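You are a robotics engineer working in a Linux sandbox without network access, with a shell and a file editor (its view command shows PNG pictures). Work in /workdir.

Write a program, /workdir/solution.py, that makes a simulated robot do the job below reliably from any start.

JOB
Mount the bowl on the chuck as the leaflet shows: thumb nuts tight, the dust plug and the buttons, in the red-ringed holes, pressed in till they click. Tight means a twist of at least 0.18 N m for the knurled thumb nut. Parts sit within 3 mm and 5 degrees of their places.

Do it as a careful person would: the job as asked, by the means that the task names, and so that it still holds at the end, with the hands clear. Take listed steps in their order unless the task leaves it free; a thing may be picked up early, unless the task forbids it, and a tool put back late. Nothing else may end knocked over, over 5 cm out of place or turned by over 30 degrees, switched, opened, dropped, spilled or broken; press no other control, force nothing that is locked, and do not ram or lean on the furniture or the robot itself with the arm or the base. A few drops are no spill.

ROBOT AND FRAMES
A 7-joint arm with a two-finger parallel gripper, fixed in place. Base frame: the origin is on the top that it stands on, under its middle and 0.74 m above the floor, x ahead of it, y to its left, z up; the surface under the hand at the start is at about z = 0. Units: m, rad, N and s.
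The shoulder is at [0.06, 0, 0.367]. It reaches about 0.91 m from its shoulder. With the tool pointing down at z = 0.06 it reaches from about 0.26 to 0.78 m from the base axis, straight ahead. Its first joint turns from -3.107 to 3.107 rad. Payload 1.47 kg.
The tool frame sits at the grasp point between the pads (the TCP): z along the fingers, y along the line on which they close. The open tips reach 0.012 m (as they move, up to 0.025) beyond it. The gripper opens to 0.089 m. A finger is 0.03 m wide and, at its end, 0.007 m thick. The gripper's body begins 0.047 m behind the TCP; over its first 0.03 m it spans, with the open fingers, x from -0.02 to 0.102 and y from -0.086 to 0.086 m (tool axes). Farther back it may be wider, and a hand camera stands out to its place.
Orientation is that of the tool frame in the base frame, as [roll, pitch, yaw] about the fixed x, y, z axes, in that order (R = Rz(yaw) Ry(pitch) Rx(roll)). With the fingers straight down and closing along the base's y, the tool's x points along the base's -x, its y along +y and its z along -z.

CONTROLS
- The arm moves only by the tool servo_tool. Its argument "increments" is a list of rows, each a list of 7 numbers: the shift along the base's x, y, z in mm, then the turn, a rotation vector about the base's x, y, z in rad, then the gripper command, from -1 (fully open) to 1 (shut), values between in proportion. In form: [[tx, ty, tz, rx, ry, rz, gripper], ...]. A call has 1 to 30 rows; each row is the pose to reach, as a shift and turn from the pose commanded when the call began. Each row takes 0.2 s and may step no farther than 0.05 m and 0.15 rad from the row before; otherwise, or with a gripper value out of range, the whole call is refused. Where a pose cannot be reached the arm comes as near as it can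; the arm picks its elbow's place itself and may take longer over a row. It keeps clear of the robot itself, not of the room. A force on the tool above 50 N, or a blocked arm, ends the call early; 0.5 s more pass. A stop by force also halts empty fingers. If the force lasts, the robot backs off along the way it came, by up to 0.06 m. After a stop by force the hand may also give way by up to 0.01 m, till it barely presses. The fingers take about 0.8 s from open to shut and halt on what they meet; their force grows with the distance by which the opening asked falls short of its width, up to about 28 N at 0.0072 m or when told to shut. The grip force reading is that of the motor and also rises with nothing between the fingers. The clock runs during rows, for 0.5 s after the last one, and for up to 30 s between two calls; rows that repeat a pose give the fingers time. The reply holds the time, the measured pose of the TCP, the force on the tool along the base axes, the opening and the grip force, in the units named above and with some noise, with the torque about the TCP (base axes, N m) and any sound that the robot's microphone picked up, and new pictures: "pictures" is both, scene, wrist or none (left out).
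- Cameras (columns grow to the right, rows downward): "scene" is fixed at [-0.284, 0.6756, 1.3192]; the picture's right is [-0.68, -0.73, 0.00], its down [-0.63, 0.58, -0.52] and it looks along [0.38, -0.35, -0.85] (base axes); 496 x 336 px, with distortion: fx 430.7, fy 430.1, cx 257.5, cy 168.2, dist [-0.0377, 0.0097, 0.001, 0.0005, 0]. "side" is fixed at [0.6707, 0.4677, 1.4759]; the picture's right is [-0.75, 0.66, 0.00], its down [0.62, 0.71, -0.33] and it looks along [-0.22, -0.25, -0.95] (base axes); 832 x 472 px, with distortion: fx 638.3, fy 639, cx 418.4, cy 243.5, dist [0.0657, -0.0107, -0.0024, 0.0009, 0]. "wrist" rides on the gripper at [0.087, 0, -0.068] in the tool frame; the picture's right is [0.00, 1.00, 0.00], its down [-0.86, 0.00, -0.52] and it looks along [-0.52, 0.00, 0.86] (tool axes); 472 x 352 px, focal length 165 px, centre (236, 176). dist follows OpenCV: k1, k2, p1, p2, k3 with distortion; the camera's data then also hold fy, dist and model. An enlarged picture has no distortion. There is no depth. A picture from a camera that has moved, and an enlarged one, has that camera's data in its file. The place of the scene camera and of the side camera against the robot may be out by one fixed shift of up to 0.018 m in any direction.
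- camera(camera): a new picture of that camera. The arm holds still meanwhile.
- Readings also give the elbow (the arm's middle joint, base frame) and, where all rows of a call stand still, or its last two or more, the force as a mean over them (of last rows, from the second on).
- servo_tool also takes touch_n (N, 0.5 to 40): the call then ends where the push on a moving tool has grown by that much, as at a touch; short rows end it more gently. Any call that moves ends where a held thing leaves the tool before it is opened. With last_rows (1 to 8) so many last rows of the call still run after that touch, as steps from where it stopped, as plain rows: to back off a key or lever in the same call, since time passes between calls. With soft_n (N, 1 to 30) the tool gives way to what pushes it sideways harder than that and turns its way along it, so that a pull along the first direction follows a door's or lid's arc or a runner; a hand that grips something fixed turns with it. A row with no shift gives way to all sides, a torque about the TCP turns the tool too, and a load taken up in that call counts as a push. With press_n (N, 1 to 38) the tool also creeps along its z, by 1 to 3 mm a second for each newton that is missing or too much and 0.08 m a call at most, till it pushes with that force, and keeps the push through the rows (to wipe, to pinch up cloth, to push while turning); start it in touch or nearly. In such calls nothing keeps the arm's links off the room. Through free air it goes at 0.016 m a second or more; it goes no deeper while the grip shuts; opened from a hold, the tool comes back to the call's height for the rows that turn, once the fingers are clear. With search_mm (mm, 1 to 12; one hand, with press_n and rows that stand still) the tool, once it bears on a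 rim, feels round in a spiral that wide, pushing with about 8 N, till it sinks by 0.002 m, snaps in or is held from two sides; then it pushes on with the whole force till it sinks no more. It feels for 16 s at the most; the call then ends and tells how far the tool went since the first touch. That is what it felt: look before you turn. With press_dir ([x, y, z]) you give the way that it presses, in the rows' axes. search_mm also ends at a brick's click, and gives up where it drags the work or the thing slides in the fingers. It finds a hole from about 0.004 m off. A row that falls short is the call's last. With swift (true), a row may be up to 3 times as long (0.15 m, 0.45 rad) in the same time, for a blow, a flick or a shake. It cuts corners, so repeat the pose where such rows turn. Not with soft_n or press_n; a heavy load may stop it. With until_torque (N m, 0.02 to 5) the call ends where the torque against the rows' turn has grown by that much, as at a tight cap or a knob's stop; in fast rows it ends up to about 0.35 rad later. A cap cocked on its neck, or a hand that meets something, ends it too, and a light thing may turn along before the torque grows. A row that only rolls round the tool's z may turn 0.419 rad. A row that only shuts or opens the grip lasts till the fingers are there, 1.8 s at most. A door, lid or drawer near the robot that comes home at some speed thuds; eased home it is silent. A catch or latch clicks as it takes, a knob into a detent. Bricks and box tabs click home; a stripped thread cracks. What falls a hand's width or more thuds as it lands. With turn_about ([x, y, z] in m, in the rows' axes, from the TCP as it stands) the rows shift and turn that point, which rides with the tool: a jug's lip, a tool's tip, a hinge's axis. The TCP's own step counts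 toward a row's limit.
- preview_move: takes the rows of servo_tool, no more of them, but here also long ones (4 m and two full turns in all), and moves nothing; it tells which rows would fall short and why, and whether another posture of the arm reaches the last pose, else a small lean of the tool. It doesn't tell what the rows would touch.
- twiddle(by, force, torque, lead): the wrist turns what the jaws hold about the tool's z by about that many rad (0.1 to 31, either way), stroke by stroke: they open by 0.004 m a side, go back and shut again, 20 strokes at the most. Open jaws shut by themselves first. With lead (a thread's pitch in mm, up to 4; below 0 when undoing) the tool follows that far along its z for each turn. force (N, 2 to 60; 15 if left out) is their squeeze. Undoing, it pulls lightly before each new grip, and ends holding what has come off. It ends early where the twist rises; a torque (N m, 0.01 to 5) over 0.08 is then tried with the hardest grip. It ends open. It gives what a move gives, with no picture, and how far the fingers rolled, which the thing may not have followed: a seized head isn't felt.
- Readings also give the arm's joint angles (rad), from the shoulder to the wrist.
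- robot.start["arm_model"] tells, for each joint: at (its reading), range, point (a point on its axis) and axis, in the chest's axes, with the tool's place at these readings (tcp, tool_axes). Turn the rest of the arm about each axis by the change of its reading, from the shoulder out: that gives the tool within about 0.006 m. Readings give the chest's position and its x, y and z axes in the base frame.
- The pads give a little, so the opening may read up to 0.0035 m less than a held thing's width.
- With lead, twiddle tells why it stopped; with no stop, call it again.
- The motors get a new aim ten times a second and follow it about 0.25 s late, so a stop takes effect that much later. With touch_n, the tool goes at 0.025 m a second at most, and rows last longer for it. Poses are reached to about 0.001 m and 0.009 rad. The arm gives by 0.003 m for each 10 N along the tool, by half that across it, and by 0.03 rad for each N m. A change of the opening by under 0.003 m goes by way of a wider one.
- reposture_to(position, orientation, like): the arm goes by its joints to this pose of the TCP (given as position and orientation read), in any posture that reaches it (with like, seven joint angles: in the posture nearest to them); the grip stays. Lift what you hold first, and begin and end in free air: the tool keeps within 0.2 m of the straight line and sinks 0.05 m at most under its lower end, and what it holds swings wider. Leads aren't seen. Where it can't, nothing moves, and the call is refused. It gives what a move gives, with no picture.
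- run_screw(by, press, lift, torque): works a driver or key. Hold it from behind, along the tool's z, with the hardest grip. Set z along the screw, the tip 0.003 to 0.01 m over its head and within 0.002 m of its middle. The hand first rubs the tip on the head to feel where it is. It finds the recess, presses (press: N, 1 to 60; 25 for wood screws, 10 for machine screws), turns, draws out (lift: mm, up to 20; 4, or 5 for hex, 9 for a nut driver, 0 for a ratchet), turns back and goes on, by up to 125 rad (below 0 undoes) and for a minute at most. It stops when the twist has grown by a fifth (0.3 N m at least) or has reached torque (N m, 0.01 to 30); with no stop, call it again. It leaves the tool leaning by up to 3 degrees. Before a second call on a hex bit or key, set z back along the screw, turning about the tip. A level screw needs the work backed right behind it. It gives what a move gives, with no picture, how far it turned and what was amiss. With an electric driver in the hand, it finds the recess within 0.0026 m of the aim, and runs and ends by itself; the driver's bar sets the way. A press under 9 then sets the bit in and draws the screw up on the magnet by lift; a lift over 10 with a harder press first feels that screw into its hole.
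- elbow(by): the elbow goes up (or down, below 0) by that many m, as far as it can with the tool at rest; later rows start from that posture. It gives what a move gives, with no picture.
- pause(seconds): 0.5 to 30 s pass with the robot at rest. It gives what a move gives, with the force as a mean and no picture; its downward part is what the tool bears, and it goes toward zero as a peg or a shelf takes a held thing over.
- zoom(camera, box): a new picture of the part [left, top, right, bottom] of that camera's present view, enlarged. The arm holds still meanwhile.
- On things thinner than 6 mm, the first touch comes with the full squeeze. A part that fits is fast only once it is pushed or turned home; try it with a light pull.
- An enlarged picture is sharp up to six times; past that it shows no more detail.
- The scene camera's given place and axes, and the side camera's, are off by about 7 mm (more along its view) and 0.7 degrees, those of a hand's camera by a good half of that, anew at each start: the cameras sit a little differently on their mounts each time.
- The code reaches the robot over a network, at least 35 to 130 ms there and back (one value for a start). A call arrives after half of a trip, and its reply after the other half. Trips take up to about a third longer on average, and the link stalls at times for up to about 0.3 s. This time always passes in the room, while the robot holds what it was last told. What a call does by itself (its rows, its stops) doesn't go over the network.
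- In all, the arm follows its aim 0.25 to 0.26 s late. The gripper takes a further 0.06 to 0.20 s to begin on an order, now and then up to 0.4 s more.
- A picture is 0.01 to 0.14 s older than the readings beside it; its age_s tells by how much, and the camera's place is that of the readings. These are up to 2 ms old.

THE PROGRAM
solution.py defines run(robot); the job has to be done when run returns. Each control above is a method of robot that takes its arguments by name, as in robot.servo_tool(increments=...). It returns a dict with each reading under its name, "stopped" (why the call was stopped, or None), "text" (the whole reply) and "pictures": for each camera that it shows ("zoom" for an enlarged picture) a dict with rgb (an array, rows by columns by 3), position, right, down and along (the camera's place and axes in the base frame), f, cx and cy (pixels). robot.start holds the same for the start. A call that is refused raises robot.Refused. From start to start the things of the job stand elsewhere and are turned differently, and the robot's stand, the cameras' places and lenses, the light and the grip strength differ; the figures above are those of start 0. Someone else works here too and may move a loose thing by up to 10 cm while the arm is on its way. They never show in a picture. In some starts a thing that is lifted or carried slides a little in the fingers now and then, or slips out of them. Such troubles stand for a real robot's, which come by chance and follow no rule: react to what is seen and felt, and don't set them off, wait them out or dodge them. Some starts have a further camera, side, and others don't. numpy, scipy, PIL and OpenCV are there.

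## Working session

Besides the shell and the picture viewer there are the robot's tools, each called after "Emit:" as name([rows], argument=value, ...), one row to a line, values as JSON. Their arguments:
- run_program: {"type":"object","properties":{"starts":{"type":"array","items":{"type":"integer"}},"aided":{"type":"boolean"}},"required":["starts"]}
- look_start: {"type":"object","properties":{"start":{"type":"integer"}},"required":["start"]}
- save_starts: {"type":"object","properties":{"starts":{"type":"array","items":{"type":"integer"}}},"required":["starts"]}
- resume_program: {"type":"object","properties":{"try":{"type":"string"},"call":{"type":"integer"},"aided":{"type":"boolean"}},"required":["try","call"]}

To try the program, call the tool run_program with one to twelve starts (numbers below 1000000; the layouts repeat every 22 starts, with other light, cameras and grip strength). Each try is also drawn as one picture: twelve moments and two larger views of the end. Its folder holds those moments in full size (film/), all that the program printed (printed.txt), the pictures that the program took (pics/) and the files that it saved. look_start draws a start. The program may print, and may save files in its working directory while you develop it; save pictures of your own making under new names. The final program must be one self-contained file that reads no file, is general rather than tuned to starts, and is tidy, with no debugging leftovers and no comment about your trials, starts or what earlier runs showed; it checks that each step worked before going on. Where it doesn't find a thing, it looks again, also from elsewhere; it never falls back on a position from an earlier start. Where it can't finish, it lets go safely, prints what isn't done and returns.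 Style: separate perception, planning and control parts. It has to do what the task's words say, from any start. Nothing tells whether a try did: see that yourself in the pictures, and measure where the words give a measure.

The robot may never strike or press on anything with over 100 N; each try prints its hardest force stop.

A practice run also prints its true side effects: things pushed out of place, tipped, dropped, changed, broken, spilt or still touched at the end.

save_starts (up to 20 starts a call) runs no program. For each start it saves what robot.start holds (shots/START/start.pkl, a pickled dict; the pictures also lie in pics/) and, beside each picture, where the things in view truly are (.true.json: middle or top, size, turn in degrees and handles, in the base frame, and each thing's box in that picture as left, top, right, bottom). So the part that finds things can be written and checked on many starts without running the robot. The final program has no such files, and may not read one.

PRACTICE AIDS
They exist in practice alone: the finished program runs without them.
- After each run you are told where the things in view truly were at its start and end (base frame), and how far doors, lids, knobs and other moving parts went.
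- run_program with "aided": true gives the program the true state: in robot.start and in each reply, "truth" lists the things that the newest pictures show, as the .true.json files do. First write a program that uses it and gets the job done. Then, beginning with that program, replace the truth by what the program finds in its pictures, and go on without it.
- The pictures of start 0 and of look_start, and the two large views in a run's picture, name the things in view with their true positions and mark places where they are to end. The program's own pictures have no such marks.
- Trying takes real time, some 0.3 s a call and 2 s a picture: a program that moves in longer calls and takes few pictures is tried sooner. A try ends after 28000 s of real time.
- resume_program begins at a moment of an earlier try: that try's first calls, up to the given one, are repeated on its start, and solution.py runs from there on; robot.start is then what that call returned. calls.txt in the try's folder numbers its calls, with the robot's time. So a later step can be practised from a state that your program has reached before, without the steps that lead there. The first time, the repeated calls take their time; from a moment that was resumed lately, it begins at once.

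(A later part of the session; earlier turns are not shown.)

```bash
cd /workdir && cat src/c_plan2.py
```

```text
TIP_CLEARANCE = 0.0025
ALL_ROUND = np.radians(np.arange(0, 360, 15))
ACROSS = (-np.pi / 2, np.pi / 2)
TIP_TILTS = (0, 0.3, 0.6, 0.9)
TILTS = (-0.7, -0.5, -0.3, 0, 0.25, 0.5, 0.7, 0.9, 1.05, 1.15)
TONGUE_SITE = shift(0.0415 - JAW_AT)
WING_WIDTH = 0.061
WING_SITES = [shift(0.0905 - JAW_AT, y) @ spin(turn) for y in (-0.033, 0.033) for turn in ACROSS]


@dataclass(eq=False)
class Hold:
    """A way to hold a part: the tool's pose in the part's frame, and what the part can do from there."""

    kind: Kind
    tool: np.ndarray
    width: float
    cost: float
    ends: str = "seated"          # or the stance in which it is put back on the table
    hangs: bool = False           # it has tipped in the fingers, by a quarter turn at the most

    def overhang(self):
        """The level vector from the fingertips to the part's far end, in the part's frame."""
        along = np.cross(self.tool[:3, 1], UP)
        reaches = (np.vstack(self.kind.pieces) - (self.tool @ PINCH)[:3, 3]) @ along
        return along * reaches[np.abs(reaches).argmax()]

    def balls(self):
        """Balls that cover the shut hand and the part, in the tool frame."""
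        points = np.vstack([piece[::4 if self.kind.is_round else 1] for piece in self.kind.pieces])
        points = np.vstack([points, (points + np.roll(points, 2, 0)) / 2])
        if self.hangs:
            points = np.vstack([points, points * 0.5 - np.linalg.norm(self.overhang()) * UP])
        points = apply(np.linalg.inv(self.tool), points)
        return np.vstack([hand_balls(self.width), np.c_[points, np.full(len(points), 0.0005)]])


def holding_pose(kind, width, lean, rests):
    """The tool's pose in a part's frame, as deep as leaves the fingertips clear of what the part rests on.

    Rests, the present one first, count in quarter turns from upright: 1 and -1 are lying, 2 is inverted."""
    turned, tip = tool_down(0, lean), tip_reach(width)
    corners = apply(turned, [(-PAD_HALF_WIDTH, 0, tip), (PAD_HALF_WIDTH, 0, tip)])
    tilt = wrap(lean - rests[0] * np.pi / 2)
    pinch = apply(turned, (-0.008 * np.clip(tilt / 0.6, -1, 1) * kind.is_round, 0, tip - 0.008))
    x, z = -pinch[0], kind.waist - pinch[2]
    if 0 in rests:
        z = (TIP_CLEARANCE if any(rests) else kind.tips_at) - corners[:, 2].min()
    if 2 in rests:
        z = kind.height - TIP_CLEARANCE - corners[:, 2].max()
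    for side in {1, -1} & set(rests):
        x = side * (kind.radius - TIP_CLEARANCE - (side * corners[:, 0]).max())
    return shift(x, 0, z) @ turned


def on_tips(tool, opening):
    """The turned tool shifted so that its fingertips stand on the origin: tilted, they do so with their corner."""
    share = min(tool[2, 0] / 0.65, 1)
    touch, corner = apply(tool, [(-PAD_HALF_WIDTH * part, 0, tip_reach(opening)) for part in (share, 1)])
    return shift(*-touch[:2], -corner[2]) @ tool


def holds_to_mount(kind):
    """Holds on an upright part with which it can go to its seat. A jaw is held by its tongue."""
    sites = [(TONGUE_SITE, 0), (TONGUE_SITE @ spin(np.pi), 1.5)] if kind is JAW else [(shift(), 0)]
    return [Hold(kind, site @ holding_pose(kind, kind.width, lean, [0]), kind.width, cost + 2 * abs(lean))
            for site, cost in sites for lean in kind.leans]


def holds_to_turn(kind, stance):
    """Holds with which a fallen part can be put down a quarter turn nearer to upright."""
    if stance == "upright":
        return []
    ends, steep, flat = ("upright", [1, 0], [-1, 0]) if stance == "lying" else ("lying", [2, 1], [2, -1])
    return [Hold(kind, holding_pose(kind, kind.width, tilt + rest * np.pi / 2, rests), kind.width, cost, ends)
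            for tilt in (-0.4, -0.47) for rests, rest, cost in ((steep, steep[0], 0), (flat, flat[1], 1.5))]


def holds_to_move(kind, stance):
    """Holds with which a part can be put elsewhere on the table as it stands."""
    if kind is JAW:
        grips = [(site, kind.width, cost + 4) for site, cost in ((TONGUE_SITE, 0), (TONGUE_SITE @ spin(np.pi), 0.5))]
        grips += [(site, WING_WIDTH, 5) for site in WING_SITES]
        return [Hold(kind, site @ holding_pose(kind, width, tilt, [0]), width, cost + 6 * tilt ** 2, stance)
                for site, width, cost in grips for tilt in (*JAW.leans, 0.5, -0.5, 0.7, -0.7, 0.9)
                if width == kind.width or abs(tilt) < 0.6]
    holds = []
    for rest in {"upright": [0], "lying": [1, -1], "inverted": [2]}[stance]:
        for tilt in TILTS:
            tool = holding_pose(kind, kind.width, tilt + rest * np.pi / 2, [rest])
            offsets = (0, 0.008, -0.008) if abs(tilt) < 0.4 else (0, -0.005 * np.sign(tilt))
            holds += [Hold(kind, tool @ shift(off * np.cos(tilt), 0, off * np.sin(tilt)), kind.width,
                           4 + abs(tilt) + 60 * abs(off), stance) for off in (offsets if kind.topples else [0])]
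    if stance == "lying":
        middle = apply(kind.rest(stance), (0, 0, kind.height / 2))
        under = np.linalg.inv(kind.rest(stance)) @ shift(middle[0], 0, TIP_CLEARANCE)
        holds += [Hold(kind, under @ on_tips(tool_down(turn, tilt), kind.height), kind.height, 6 + tilt, stance)
                  for turn in ACROSS for tilt in TIP_TILTS]
    return holds


def holds_to_fetch(kind):
    """Wide holds on the middle of a perched part, however it lies."""
    width, sunk = max(kind.width, kind.height), shift(z=kind.waist - 0.007 - kind.tips_at)
    return [Hold(kind, shift(-back * np.sign(tilt), 0, up) @ sunk @ holding_pose(kind, width, tilt, [0]), width,
                 abs(tilt) + 200 * (up + back), "upright")
            for tilt in TILTS for back, up in ((0, 0), (0, 0.004), (0.005, 0.002))]


@dataclass(eq=False)
class Way:
    """Poses that the tool passes in straight lines: in from free air, to the goal in the middle, and out again."""

    poses: np.ndarray
    cost: float
    hold: Hold = None
    opening: float = FULL_OPENING
    thing: Thing = None           # the part as it stands at the goal
    rolls: bool = False           # the wrist needs room to roll both ways at the goal
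    drags: bool = False           # the fingertips press on the part's top and take it along
    posture: np.ndarray = None    # at the first pose

    @property
    def goal(self):
        return self.poses[len(self.poses) // 2]


def aimed_at(target, heading, tilt, ray, distance):
    """The tool's pose at which its camera sees the target so far off, `ray` away from the fingers' direction."""
    sight = distance * np.array([-np.sin(ray), 0, np.cos(ray)])
    return shift(*target) @ tool_down(heading, tilt) @ shift(*-(CAMERA_ON_TOOL + sight))


class Planner:
    """Chooses viewpoints, holds and ways that keep the robot clear of the scene."""

    FLOOR = 0.075                 # routes stay above this, as loose things may have been moved
    HOVER, HOVER_ON_CHUCK = 0.10, 0.145
    SHOVE = 0.035

    def __init__(self, chain, scene):
        self.chain, self.scene = chain, scene
        self.spoilt = []          # goals that are better not gone to again

    def space(self, without=None, floor=False):
        solids = self.scene.solids(without) + [cylinder(shift(), 1.5, 0, self.FLOOR)] * floor
        return Space(self.chain, solids, self.scene.table.walls())

    def route(self, start, goal, balls):
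        return Router(self.space(floor=True), balls, start, goal).find()

    def followable(self, ways, posture, balls, without=None):
        """The ways that the arm can follow, each with a posture to begin in; the best first."""
        if not ways:
            return []
        space = self.space(without)
        ways = sorted((replace(way, cost=way.cost + self._doubt(way)) for way in ways), key=lambda way: way.cost)
        poses = np.array([way.poses for way in ways])
        usual, unusual = self.chain.postures_for(poses[:, 0], False), self.chain.postures_for(poses[:40, 0], True)
        near, reached = self.chain.solve(poses[:40, 0], np.tile(posture, (len(poses[:40]), 1)))
        firsts = np.vstack([usual[0], unusual[0], near[reached]])
        owners = np.concatenate([usual[1], unusual[1], np.nonzero(reached)[0]])
        if not len(firsts):
            return []
        postures, gaps, room = firsts, np.inf, np.inf
        for step in range(poses.shape[1]):
            postures, reached = self.chain.solve(poses[owners, step], postures)
            gaps = np.minimum(gaps, np.where(reached, space.arm_gaps(postures, balls), -1))
            room = np.minimum(room, np.minimum(self.chain.room_to_limits(postures), postures[:, 3] - 0.45))
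        costs = np.array([way.cost for way in ways])[owners] + 0.6 * Router.length(firsts, posture)
        costs += 50 * np.maximum(0.025 - gaps, 0) + 4 * np.maximum(0.3 - room, 0)
        costs += 0.5 * np.abs(firsts[:, 2]) + 0.3 * np.abs(firsts[:, 4])
        costs += 2 * np.maximum(np.abs(firsts[:, 6]) - 1.2, 0) * np.array([way.rolls for way in ways])[owners]
        order = [index for index in np.argsort(costs) if gaps[index] > 0.003 and room[index] > 0.06]
        return [replace(ways[owners[index]], cost=costs[index], posture=firsts[index]) for index in order]

    def _doubt(self, way):
        """The added cost of a way for its likeness to the spoilt ones."""
        gaps = [np.linalg.norm(pose_gap(way.goal, goal), axis=1) for goal in self.spoilt]
        return sum(4 * max(1 - move / 0.03 - turn / 0.8, 0) for move, turn in gaps)

    def viewpoints(self, target, distance, posture, without=None, like=-UP, unlike=()):
        """Poses from which the hand camera sees a point, in a direction near to one and far from others."""
        choices = np.array(list(itertools.product(np.radians(np.arange(0, 360, 24)), (-0.45, 0, 0.35, 0.7, 1.0),
                                                  (0.03, 0.5), distance + np.array([0, 0.08, 0.2]))))
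        tools = np.array([aimed_at(target, *choice) for choice in choices])
        _, tilts, _, distances = choices.T
        sights = (target - (tools @ np.r_[CAMERA_ON_TOOL, 1])[:, :3]) / distances[:, None]
        costs = 5 * (distances - distance) + 0.3 * np.abs(tilts)
        costs += np.arccos(np.clip(sights @ like, -1, 1)) * (3 if like[2] > -1 else 0.3 if unlike else 1.5)
        for other in unlike:
            costs += 6 * np.maximum(0.55 - np.arccos(np.clip(sights @ other, -1, 1)), 0)
        along = np.linspace(0.02, distance, 20)
        lines = target - along[:, None] * sights[:, None]
        beside = np.min([solid.distance(lines) for solid in self.scene.solids(without) + STAND], (0, 2))
        costs += 150 * np.maximum(0.02 - beside, 0)
        balls = hand_balls(FULL_OPENING)
        gaps = self.space(floor=True).hand_gaps(tools, balls)
        ways = [Way(tool[None], cost) for tool, cost, gap, free in zip(tools, costs, gaps, beside)
                if gap > 0.015 and free > 0]
        return self.followable(ways, posture, balls)

    def _legs(self, space, goals, balls, sidesteps, height):
        """For each goal, the roomiest way up to free air by one of the sidesteps.

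        Gives the ways' poses, their room at the goal and at their tightest, and their costs."""
        options = []
        for sidestep in sidesteps:
            near, hover = goals.copy(), goals.copy()
            near[:, :3, 3] += sidestep
            hover[:, :3, 3] = near[:, :3, 3] + np.maximum(height - lowest(near, balls), 0.005)[:, None] * UP
            passed = np.concatenate([np.linspace(goals, near, 7), np.linspace(near, hover, 6)[1:]])
            gaps = space.hand_gaps(passed.reshape(-1, 4, 4), balls).reshape(len(passed), -1)
            costs = 200 * np.maximum(0.012 - gaps.min(0), 0) + 10 * np.linalg.norm((near - goals)[:, :2, 3], axis=1)
            options.append((np.stack([goals, near, hover], 1), gaps[0], gaps.min(0), costs))
        best = np.argmin([costs for *_, costs in options], 0), np.arange(len(goals))
        return [np.array(column)[best] for column in zip(*options)]

    def _ways(self, thing, hold, purpose):
        """The ways to a part's place with this hold: to "take" it, to "leave" it there, or to "seat" it."""
        space = self.space(thing)
        turns = [0] if not thing.kind.is_round else [0, np.pi] if thing.stance == "lying" else ALL_ROUND
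        goals = np.array([thing.frame @ spin(turn) @ hold.tool for turn in turns])
        hand = hand_balls(hold.width + 0.007)
        goals = goals[(space.hand_gaps(goals, hand) > 0.001) & (lowest(goals, hand[hand[:, 3] > 0]) > 0.003)
                      & (goals[:, 2, 2] < -0.2)]
        if not len(goals):
            return []
        outward = np.r_[polar(1, bearing(thing.spot[:2, 3])), 0.3]
        backs = (0.04, 0.08, 0.12) if thing.perched else (0.04, 0.08) if purpose == "take" else ()
        height = self.HOVER_ON_CHUCK if purpose == "seat" or thing.perched else self.HOVER
        loaded, at_goal, tightest, loaded_costs = self._legs(
            space, goals, hold.balls(), [0.04 * UP] + [back * outward for back in backs], height)
        can_carry = tightest > np.minimum(at_goal, 0.002) - 0.001
        if purpose == "seat" or thing.perched:
            loaded_costs, can_carry = 0, True
        ways = {}
        for spare, narrow in ((0.016, 0.0), (0.007, 0.7)):
            opening = hold.width + spare
            empty, _, tightest, costs = self._legs(
                space, goals, hand_balls(opening), [0.04 * UP] + [-back * goals[:, :3, 2] for back in backs], height)
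            costs += hold.cost + narrow + 0.3 * loaded_costs
            inward, away = (loaded, empty) if purpose != "take" else (empty, empty if thing.perched else loaded)
            for index in np.nonzero((tightest > 0.001) & can_carry)[0]:
                if index not in ways or costs[index] < ways[index].cost:
                    ways[index] = Way(np.concatenate([inward[index, :0:-1], away[index]]), costs[index], hold,
                                      opening, thing, rolls=purpose == "seat" and thing.kind is NUT)
        return list(ways.values())

    def _best_ways(self, things, holds, purpose, posture):
        ways = [way for thing in things for hold in holds for way in self._ways(thing, hold, purpose)]
        return self.followable(ways, posture, hand_balls(holds[0].width + 0.016), things[0]) if ways else []

    def free_spots(self, thing):
        """Places in easy reach with much room round them, the best first and well apart."""
        points = self.scene.table.points[::4, ::4].reshape(-1, 3)
        radius = np.linalg.norm(points[:, :2] - ARM_FOOT, axis=1)
        usable = (self.scene.table.inside(points) > 0.12) & (radius > 0.3) & (radius < 0.68)
        points, radius = points[usable], radius[usable]
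        room = np.min([solid.distance(points + 0.01 * UP) for solid in self.scene.solids(thing) + STAND], 0)
        room -= thing.kind.radius
        costs = 30 * np.maximum(0.09 - room, 0) + 4 * np.abs(radius - 0.45)
        costs += np.linalg.norm(points - thing.spot[:3, 3], axis=1) + 10 * (room < 0.02)
        costs += 3 * (np.linalg.norm(points - thing.spot[:3, 3], axis=1) < 0.03) * (thing.failures > 0)
        spots = []
        for _ in range(4):
            spots.append(points[costs.argmin()])
            costs[np.linalg.norm(points - spots[-1], axis=1) < 0.09] = np.inf
        return spots

    def put_down(self, thing, hold, posture):
        """Ways to put a held part on a free spot of the table, if possible so that it is easy to go on from there."""
        turns = [0] if hold.kind.is_round and hold.ends != "lying" else np.radians(np.arange(-125, 126, 25))
        next_holds = holds_to_turn(hold.kind, hold.ends) or holds_to_mount(hold.kind)[:1]
        for choosy, spot in itertools.product((True, False), self.free_spots(thing)):
            outward = shift(*spot) @ spin(bearing(spot[:2] - ARM_FOOT))
            places = [Thing(hold.kind, outward @ spin(turn), hold.ends) for turn in turns]
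            if choosy:
                easy = {way.thing for way in self._best_ways(places, next_holds, "take", posture) if way.cost < 3}
                places = [place for place in places if place in easy]
            ways = self._best_ways(places, [hold], "leave", posture)
            if ways:
                return ways
        return []

    def seat(self, seat, holds, posture):
        return self._best_ways([seat], [hold for hold in holds if not hold.hangs], "seat", posture)

    def presses(self, seat, posture):
        """Ways to press on the top of a mounted part with the shut fingertips, flat if that can be."""
        space, balls, ways = self.space(seat), hand_balls(0), []
        for lean in seat.kind.leans:
            tips = tool_down(0, lean) @ shift(np.sign(lean) * PAD_HALF_WIDTH, 0, -tip_reach(0))
            goals = np.array([seat.frame @ shift(z=seat.kind.height) @ spin(turn) @ tips for turn in ALL_ROUND])
            legs, _, tightest, costs = self._legs(space, goals, balls, [0.02 * UP], self.HOVER_ON_CHUCK)
            ways += [Way(leg[[2, 0, 2]], cost + 15 * abs(lean), opening=0.0)
                     for leg, gap, cost in zip(legs, tightest, costs) if gap > 0.003]
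        return self.followable(ways, posture, balls, seat)

    def take(self, thing, seat, posture):
        """Ways to take a part: straight to its seat if that is easy, else to stand better on the table."""
        if thing.perched:
            return self._best_ways([thing], holds_to_fetch(thing.kind), "take", posture)
        holds = holds_to_turn(thing.kind, thing.stance)
        if seat is not None and thing.stance == "upright":
            costs = {}
            for way in self.seat(seat, holds_to_mount(thing.kind), posture):
                costs.setdefault(way.hold, way.cost)
            holds = [replace(hold, cost=cost - min(costs.values())) for hold, cost in costs.items()]
        ways = self._best_ways([thing], holds, "take", posture)
        if not ways or (ways[0].cost > 5 and not thing.moves):
            ways += self._best_ways([thing], holds_to_move(thing.kind, thing.stance), "take", posture)
        return sorted(ways, key=lambda way: way.cost)

    def _strokes(self, thing, course):
        """Where the shut fingertips may begin to move a part along the course's x: behind it, or on a jaw's top."""
        behind = apply(np.linalg.inv(course), np.vstack(thing.pieces()))[:, 0].min() - 0.013
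        for tilt in TIP_TILTS:
            touches = [(apply(course, (behind, aside * np.cos(tilt), TIP_CLEARANCE)), turn, 40 * abs(aside), False)
                       for aside in (0, -0.007, 0.007, -0.013, 0.013) for turn in ACROSS]
            touches += [(apply(thing.frame, (0.025, y, JAW.height + 0.001)), turn, 0.5 + 10 * abs(y), True)
                        for y in (0, -0.04, 0.04) for turn in ALL_ROUND[::3] if thing.kind is JAW]
            for point, turn, cost, drags in touches:
                start = shift(*point) @ on_tips(tool_down(bearing(course[:, 0]) + turn, tilt), 0)
                yield Way(np.array([start, shift(*(self.SHOVE + 0.005) * course[:3, 0]) @ start]), cost + 0.5 * tilt,
                          opening=0.0, drags=drags)

    def shoves(self, thing, posture):
        """Ways to move a hemmed-in part toward more room with the shut fingertips."""
        space, balls, points = self.space(thing), hand_balls(0), np.vstack(thing.pieces())
        part = np.c_[points[::3], np.zeros(len(points[::3]))]
        ways, headroom = [], space.headroom(points)
        for heading in ALL_ROUND:
            course = shift(*thing.middle[:2]) @ spin(heading)
            stroke = self.SHOVE * course[:3, 0]
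            room = space.hand_gaps(np.array([shift(*share * stroke) for share in np.linspace(0, 1, 6)]), part)
            gain = space.headroom(points + stroke) - headroom
            if (room.min() > min(room[0], 0.001) - 0.001 and gain > -0.002
                    and self.scene.table.inside(thing.middle + stroke) > 0.04):
                ways += [replace(way, cost=way.cost + 100 * (Space.FAR - room[-1]) - 150 * gain)
                         for way in self._strokes(thing, course)]
        strokes = np.array([np.linspace(*way.poses, 6) for way in ways]).reshape(-1, 4, 4)
        ways = [way for way, gaps in zip(ways, space.hand_gaps(strokes, balls).reshape(-1, 6)) if gaps.min() > 0.0015]
        if not ways:
            return []
        ways = sorted(ways, key=lambda way: way.cost)[:400]
        ends = np.array([way.poses for way in ways]).reshape(-1, 4, 4)
        legs, _, tightest, costs = self._legs(space, ends, balls, [0.04 * UP, -0.06 * ends[:, :3, 2]], self.HOVER)
        return self.followable([
            replace(way, poses=np.concatenate([inward[::-1], away]), cost=way.cost + 0.3 * cost.sum())
            for way, (inward, away), gaps, cost in zip(
                ways, legs.reshape(-1, 2, 3, 4, 4), tightest.reshape(-1, 2), costs.reshape(-1, 2))
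            if gaps.min() > 0.001], posture, balls, thing)
```

```bash
cd /workdir && cat src/a_shapes.py
```

```text
"""Mount the bowl on the chuck as the leaflet shows.

The order of work is: dust plug, four jaws, four thumb nuts, eight buttons, bowl.
The file has four parts: shapes, perception, planning and control.
Poses are 4 x 4 matrices in the base frame; units are m, rad and N.
"""
import collections
import contextlib
import functools
import itertools
import re
from dataclasses import dataclass, replace

import cv2
import numpy as np
from scipy.optimize import least_squares
from scipy.spatial.transform import Rotation

# =============================================================================
# Shapes: poses, solids, and the measures of the robot and of the parts
# =============================================================================

UP = np.array([0.0, 0.0, 1.0])


def pose(position=(0, 0, 0), rotvec=(0, 0, 0)):
    matrix = np.eye(4)
    matrix[:3, :3] = Rotation.from_rotvec(np.array(rotvec, float)).as_matrix()
    matrix[:3, 3] = position
    return matrix


def shift(x=0.0, y=0.0, z=0.0):
    return pose((x, y, z))


def spin(angle):
    return pose(rotvec=(0, 0, angle))


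def pitch(angle):
    return pose(rotvec=(0, angle, 0))


def apply(matrix, points):
    return np.asarray(points, float) @ matrix[:3, :3].T + matrix[:3, 3]


def wrap(angle):
    return (angle + np.pi) % (2 * np.pi) - np.pi


def polar(radius, angle):
    return np.stack([radius * np.cos(angle), radius * np.sin(angle)], -1)


def bearing(vector):
    return np.arctan2(vector[1], vector[0])


def pose_gap(start, goal):
    """Shift and rotation vector, in base axes, that lead from one pose to another."""
    turn = Rotation.from_matrix(goal[:3, :3] @ start[:3, :3].T).as_rotvec()
    return goal[:3, 3] - start[:3, 3], turn


def tool_down(heading, tilt=0.0):
    """Fingers down with the camera's side at `heading`; `tilt` swings the tips that way."""
    return spin(heading) @ pitch(-tilt) @ np.diag([1.0, -1.0, -1.0, 1.0])


def lathe(*profile):
    """Points on the circles of a turned shape, given as (radius, z) pairs."""
    angles = np.linspace(0, 2 * np.pi, 32, endpoint=False)
    return np.vstack([np.c_[polar(radius, angles), np.full(32, z)] for radius, z in profile])


def prism(corners, height):
    return np.array([(x, y, z) for x, y in corners for z in (0, height)])


class Solid:
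    """A box (three half sizes) or a cylinder along its z (radius and half length)."""

    def __init__(self, frame, half):
        self.frame, self.half = frame, np.array(half, float)
        self.inverse = np.linalg.inv(frame)
        self.top = frame[2, 3] + np.abs(frame[2, :3]) @ (half if len(half) == 3 else (half[0], *half))

    def distance(self, points):
        x, y, z = np.abs(self.inverse[:3, :3] @ np.reshape(points, (-1, 3)).T + self.inverse[:3, 3:])
        local = (x, y, z) if len(self.half) == 3 else (np.sqrt(x * x + y * y), z)
        beyond = np.array(local) - self.half[:, None]
        distance = np.sqrt((np.maximum(beyond, 0) ** 2).sum(0)) + np.minimum(beyond.max(0), 0)
        return distance.reshape(np.shape(points)[:-1])

    def outline(self):
        """Points whose convex hull is the solid, close enough together to be clipped."""
        if len(self.half) == 2:
            heights = np.linspace(-self.half[1], self.half[1], int(self.half[1] / 0.02) + 2)
            return apply(self.frame, lathe(*[(self.half[0], z) for z in heights]))
        ticks = [np.linspace(-half, half, int(half / 0.02) + 2) for half in self.half]
        return apply(self.frame, list(itertools.product(*ticks)))


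def box(frame, low, high):
    low, high = np.array(low), np.array(high)
    return Solid(frame @ shift(*(low + high) / 2), (high - low) / 2)


def cylinder(frame, radius, bottom, top):
    return Solid(frame @ shift(z=(bottom + top) / 2), (radius, (top - bottom) / 2))


# The robot.
ARM_FOOT = np.array([0.06, 0.0])
FULL_OPENING = 0.0889
PAD_HALF_WIDTH = 0.015
CAMERA_ON_TOOL = np.array([0.087, 0.0, -0.068])
PINCH = shift(z=0.018)
STAND = [
    box(shift(), (-0.137, -0.131, 0.06), (0.136, 0.216, 0.10)),
    cylinder(shift(), 0.125, 0.0, 0.06),
    cylinder(shift(*ARM_FOOT), 0.064, 0.10, 0.13),
    cylinder(shift(*ARM_FOOT), 0.052, 0.10, 0.28),
    cylinder(shift(-0.105, 0.18), 0.04, 0.10, 0.13),
    cylinder(shift(-0.105, 0.18), 0.023, 0.10, 0.82),
    cylinder(shift(-0.095, 0.18), 0.07, 0.80, 0.93),
]
# Balls that cover the arm when it points straight up: link, x, y, z, radius.
ARM_BALLS = np.array([
    (0, 0.06, 0, 0.30, 0.05), (0, 0.06, 0, 0.367, 0.056),
    (1, 0.06, 0.08, 0.367, 0.055), (1, 0.06, 0.08, 0.43, 0.05), (1, 0.06, 0.06, 0.485, 0.05),
    (1, 0.06, 0.01, 0.52, 0.05), (1, 0.06, 0, 0.57, 0.047),
    (2, 0.075, 0.01, 0.61, 0.05), (2, 0.1125, 0.025, 0.66, 0.052),
    (3, 0.1125, -0.075, 0.66, 0.056), (3, 0.08, -0.08, 0.71, 0.052),
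    (3, 0.045, -0.055, 0.755, 0.05), (3, 0.035, 0, 0.785, 0.045), (3, 0.035, 0, 0.83, 0.043),
    (4, 0.035, -0.01, 0.875, 0.04), (4, 0.035, -0.04, 0.915, 0.035),
    (4, 0.035, -0.055, 0.96, 0.035), (4, 0.035, -0.04, 1.0, 0.047),
    (5, 0.035, 0.02, 1.0, 0.05), (5, -0.041, 0, 0.99, 0.05), (5, -0.041, 0, 1.05, 0.047),
    (6, -0.041, 0, 1.09, 0.045),
])


def tip_reach(opening):
    """How far the fingertips stand beyond the TCP at this opening."""
    return 0.055 * np.sqrt(1 - ((opening - 0.018) / 0.11) ** 2) - 0.0299


def hand_balls(opening):
    """Balls (x, y, z, radius) that cover the gripper and its camera, in the tool frame."""
    tip, balls = tip_reach(opening), []
    for side in (-1, 1):
        for back, thick in ((0, 0.007), (0.008, 0.007), (0.016, 0.012), (0.026, 0.013), (0.038, 0.014)):
            for x, y in itertools.product(np.linspace(-PAD_HALF_WIDTH, PAD_HALF_WIDTH, 4), (0, thick)):
                balls.append((x, side * (opening / 2 + y), tip - back, 0))
        balls += [(0, side * y, z, radius) for y, z, radius in (
            (opening / 2 + 0.014, tip - 0.048, 0.015), (opening / 2 + 0.028, tip - 0.064, 0.016),
            (0.39 * opening + 0.043, -0.033 - 0.43 * opening, 0.013), (opening / 4 + 0.034, tip / 2 - 0.075, 0.017),
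            (0.012, -0.067, 0.024), (0.03, -0.067, 0.024), (0.021, -0.10, 0.036), (0.014, -0.135, 0.041),
            (0.046, -0.167, 0.012))]
        balls += [(x, side * y, z, radius) for x, y, z, radius in (
            (-0.016, 0.043, -0.052, 0.008), (0.016, 0.043, -0.052, 0.008),
            (-0.051, 0.013, -0.087, 0.007), (-0.051, 0.013, -0.115, 0.007), (-0.038, 0.005, -0.10, 0.02),
            (0.075, 0.011, -0.066, 0.014), (0.094, 0.011, -0.08, 0.014), (0.085, 0.011, -0.095, 0.014))]
    balls.append((0.055, 0, -0.11, 0.022))
    return np.array(balls)


def hand_pieces(opening):
    """Convex sets of points that cover what the hand camera sees of the gripper."""
    balls, cube = hand_balls(opening), np.array(list(itertools.product((-1, 1), repeat=3)))
    corners = balls[:, None, :3] + np.maximum(0.85 * balls[:, None, 3:], 0.0015) * cube
    fingers = [corners[(balls[:, 3] == 0) & (side * balls[:, 1] > 0)].reshape(-1, 3) for side in (-1, 1)]
    return fingers + list(corners[(balls[:, 3] > 0) & (balls[:, 0] == 0)])


# The chuck, about its middle on the table, with x along a slide.
BOARD_RADIUS, BOARD_TOP = 0.125, 0.016
SCREW_CIRCLE, SCREW_HEAD = 0.110, 0.004
CHUCK_FACE, SLIDE_TOP, JAW_TOP = 0.080, 0.088, 0.098
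PIN_AT, STUD_AT, STUD_TOP = 0.024, 0.046, 0.110


def chuck_solids(frame):
    """The chuck without any of the loose parts."""
    solids = [cylinder(frame, BOARD_RADIUS, 0, BOARD_TOP), cylinder(frame, 0.058, 0, CHUCK_FACE)]
    for quarter in range(4):
        slide = frame @ spin(quarter * np.pi / 2)
        solids += [box(slide, (0.017, -0.011, 0.07), (0.063, 0.011, SLIDE_TOP)),
                   cylinder(slide @ shift(STUD_AT), 0.004, SLIDE_TOP, STUD_TOP),
                   cylinder(slide @ shift(0.108), 0.011, 0, SLIDE_TOP)]
    return solids


LEAFLET_WIDTH = 0.45


def leaflet_solids(frame):
    """The tent card; its frame lies in the middle of the front foot, with x leading into it."""
    half = LEAFLET_WIDTH / 2 + 0.01
    return [box(frame @ pitch(0.55), (0, -half, 0), (0.06, half, 0.32)),
            box(frame, (0.11, -half, 0), (0.22, half, 0.17))]


@dataclass(eq=False)
class Kind:
    """A sort of loose thing. Its frame has z up as it is to be mounted, and z = 0 at its foot."""

    name: str
    count: int
    surface: str
    pieces: list                  # convex sets of points
    width: float = 0.0            # between the fingers
    tips_at: float = 0.0          # height of the fingertips in the grasp
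    leans: tuple = (0.0,)         # tilts of the tool with which it can be mounted
    is_round: bool = True
    topples: bool = False
    taper: float = 0.0            # slope of its side
    clicks: bool = False
    lead_in: float = 0.0          # how far over its seat it first meets the chuck

    @property
    def height(self):
        return max(piece[:, 2].max() for piece in self.pieces)

    @property
    def radius(self):
        return max(np.linalg.norm(piece[:, :2], axis=1).max() for piece in self.pieces)

    @property
    def waist(self):
        """The height of the middle of its body."""
        return self.pieces[-1][:, 2].mean()

    def rest(self, stance):
        """Its pose over the spot where it rests; lying, its top points along x."""
        if stance == "upright":
            return shift()
        if stance == "inverted":
            return shift(z=self.height) @ pitch(np.pi)
        lying = pitch(np.pi / 2 - self.taper) @ shift(z=-self.waist)
        return shift(z=-apply(lying, self.pieces[-1])[:, 2].min()) @ lying

    def solids(self, frame):
        if self.is_round:
            return [cylinder(frame, piece[:, 0].max(), piece[:, 2].min(), piece[:, 2].max())
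                    for piece in self.pieces]
        return [box(frame, piece.min(0), piece.max(0)) for piece in self.pieces]


# A jaw's frame lies at the middle of its outline, with x from the tongue outward.
JAW_AT = 0.069
JAW_HOLES = np.r_[[(PIN_AT, 0), (STUD_AT, 0)],
                  [polar(radius, side * np.pi / 8) for radius in (0.0895, 0.0735, 0.1055) for side in (-1, 1)]]
JAW_HOLES = np.c_[JAW_HOLES - (JAW_AT, 0), np.full(8, 0.010)]
RED_HOLES = JAW_HOLES[2:4]
JAW_TONGUE = np.array([(0.016, -0.011), (0.02, -0.015), (0.06, -0.015), (0.06, 0.015), (0.02, 0.015), (0.016, 0.011)])
JAW_PLATE = np.r_[[(0.06, 0.0436), (0.06, -0.0436)], polar(0.122, np.radians(np.arange(-36, 37, 9)))]

PLUG_STEM, BUTTON_PIN, BUTTON_CAP, THREAD_PITCH = 0.012, 0.009, 0.0037, 0.0015
HOLE_RADIUS, RING_RADIUS, NUT_BORE, NUT_FOOT = 0.0033, 0.00625, 0.0036, 0.007
LEANS = (0.0, 0.2, -0.2, 0.35, -0.35, 0.5)
PLUG = Kind("dust plug", 1, "red",
            [lathe((0.0075, 0), (0.0088, 0.002), (0.0088, 0.012)), lathe((0.0125, 0.012), (0.0125, 0.040))],
            width=0.025, tips_at=0.025, leans=LEANS, topples=True, clicks=True, lead_in=PLUG_STEM)
JAW = Kind("jaw", 4, "steel",
           [prism(JAW_TONGUE - (JAW_AT, 0), 0.010), prism(JAW_PLATE - (JAW_AT, 0), 0.010)],
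           width=0.030, tips_at=0.002, leans=LEANS[:5], is_round=False, lead_in=STUD_TOP - SLIDE_TOP)
NUT = Kind("thumb nut", 4, "brass",
           [lathe((NUT_FOOT, 0), (0.0127, 0.0055)), lathe((0.0127, 0.0055), (0.0127, 0.017), (0.012, 0.018))],
           width=0.026, tips_at=0.007, topples=True, lead_in=STUD_TOP - JAW_TOP)
BUTTON = Kind("button", 8, "black",
              [lathe((0.002, 0), (0.003, 0.001), (0.003, 0.009)),
               lathe((0.0086, 0.009), (0.0088, 0.012), (0.0095, 0.0265), (0.008, 0.029))],
              width=0.0185, tips_at=0.0135, leans=LEANS, topples=True, taper=0.05, clicks=True, lead_in=BUTTON_PIN)
BOWL = Kind("bowl", 1, "cherry",
            [lathe((0.078, 0), (0.0772, 0.015), (0.0705, 0.03)), lathe((0.0705, 0.03), (0.055, 0.046)),
             lathe((0.055, 0.046), (0.025, 0.059)), lathe((0.025, 0.059), (0.025, 0.070))],
            width=0.050, tips_at=0.0605, leans=LEANS, lead_in=0.02)
PEG_BOARD = Kind("peg board", 1, "wood",
                 [prism(itertools.product((-0.128, 0.128), (-0.048, 0.048)), 0.018)], is_round=False)
PARTS = (PLUG, JAW, NUT, BUTTON, BOWL)
KINDS = (*PARTS, PEG_BOARD)


@dataclass(eq=False)
class Thing:
    """A loose thing as last seen: the spot where it rests, and how."""

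    kind: Kind
    spot: np.ndarray
    stance: str = "upright"
    blur: float = 1.0             # size of a pixel at the thing, in the picture that placed it
    askew: bool = False           # leaning on its cone
    perched: bool = False         # it fell onto something else, and only its middle is known
    failures: int = 0
    moves: int = 0                # how often it was put elsewhere without being turned

    @property
    def frame(self):
        return self.spot @ self.kind.rest(self.stance)

    @property
    def heading(self):
        return bearing(self.spot[:, 0])

    @property
    def middle(self):
        return apply(self.frame, (0, 0, self.kind.height / 2))

    def may_be(self, sighting):
        leeway = 0.04 if self.perched else max(0.018, 0.7 * self.kind.radius)
        return sighting.kind is self.kind and np.linalg.norm(sighting.spot[:2, 3] - self.spot[:2, 3]) < leeway

    def adopt(self, sighting):
        self.spot, self.stance, self.blur, self.askew = sighting.spot, sighting.stance, sighting.blur, sighting.askew

    def pieces(self):
        return [apply(self.frame, piece) for piece in self.kind.pieces]

    def solids(self):
        return self.kind.solids(self.frame)

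    def covers(self, point):
        """Whether the point lies within its outline, as seen from above."""
        hulls = [cv2.convexHull(piece[:, :2].astype(np.float32)) for piece in self.pieces()]
        return any(cv2.pointPolygonTest(hull, point[:2].tolist(), False) > 0 for hull in hulls)


def seats_on(chuck):
    """Every part where it belongs on the chuck, in the leaflet's order."""
    slides = [chuck @ spin(quarter * np.pi / 2) for quarter in range(4)]
    jaws = [slide @ shift(JAW_AT, 0, SLIDE_TOP) for slide in slides]
    return ([Thing(PLUG, chuck @ shift(z=CHUCK_FACE - PLUG_STEM))]
            + [Thing(JAW, jaw) for jaw in jaws]
            + [Thing(NUT, slide @ shift(STUD_AT, 0, JAW_TOP)) for slide in slides]
            + [Thing(BUTTON, jaw @ shift(*hole - BUTTON_PIN * UP)) for jaw in jaws for hole in RED_HOLES]
            + [Thing(BOWL, chuck @ shift(z=JAW_TOP))])
```

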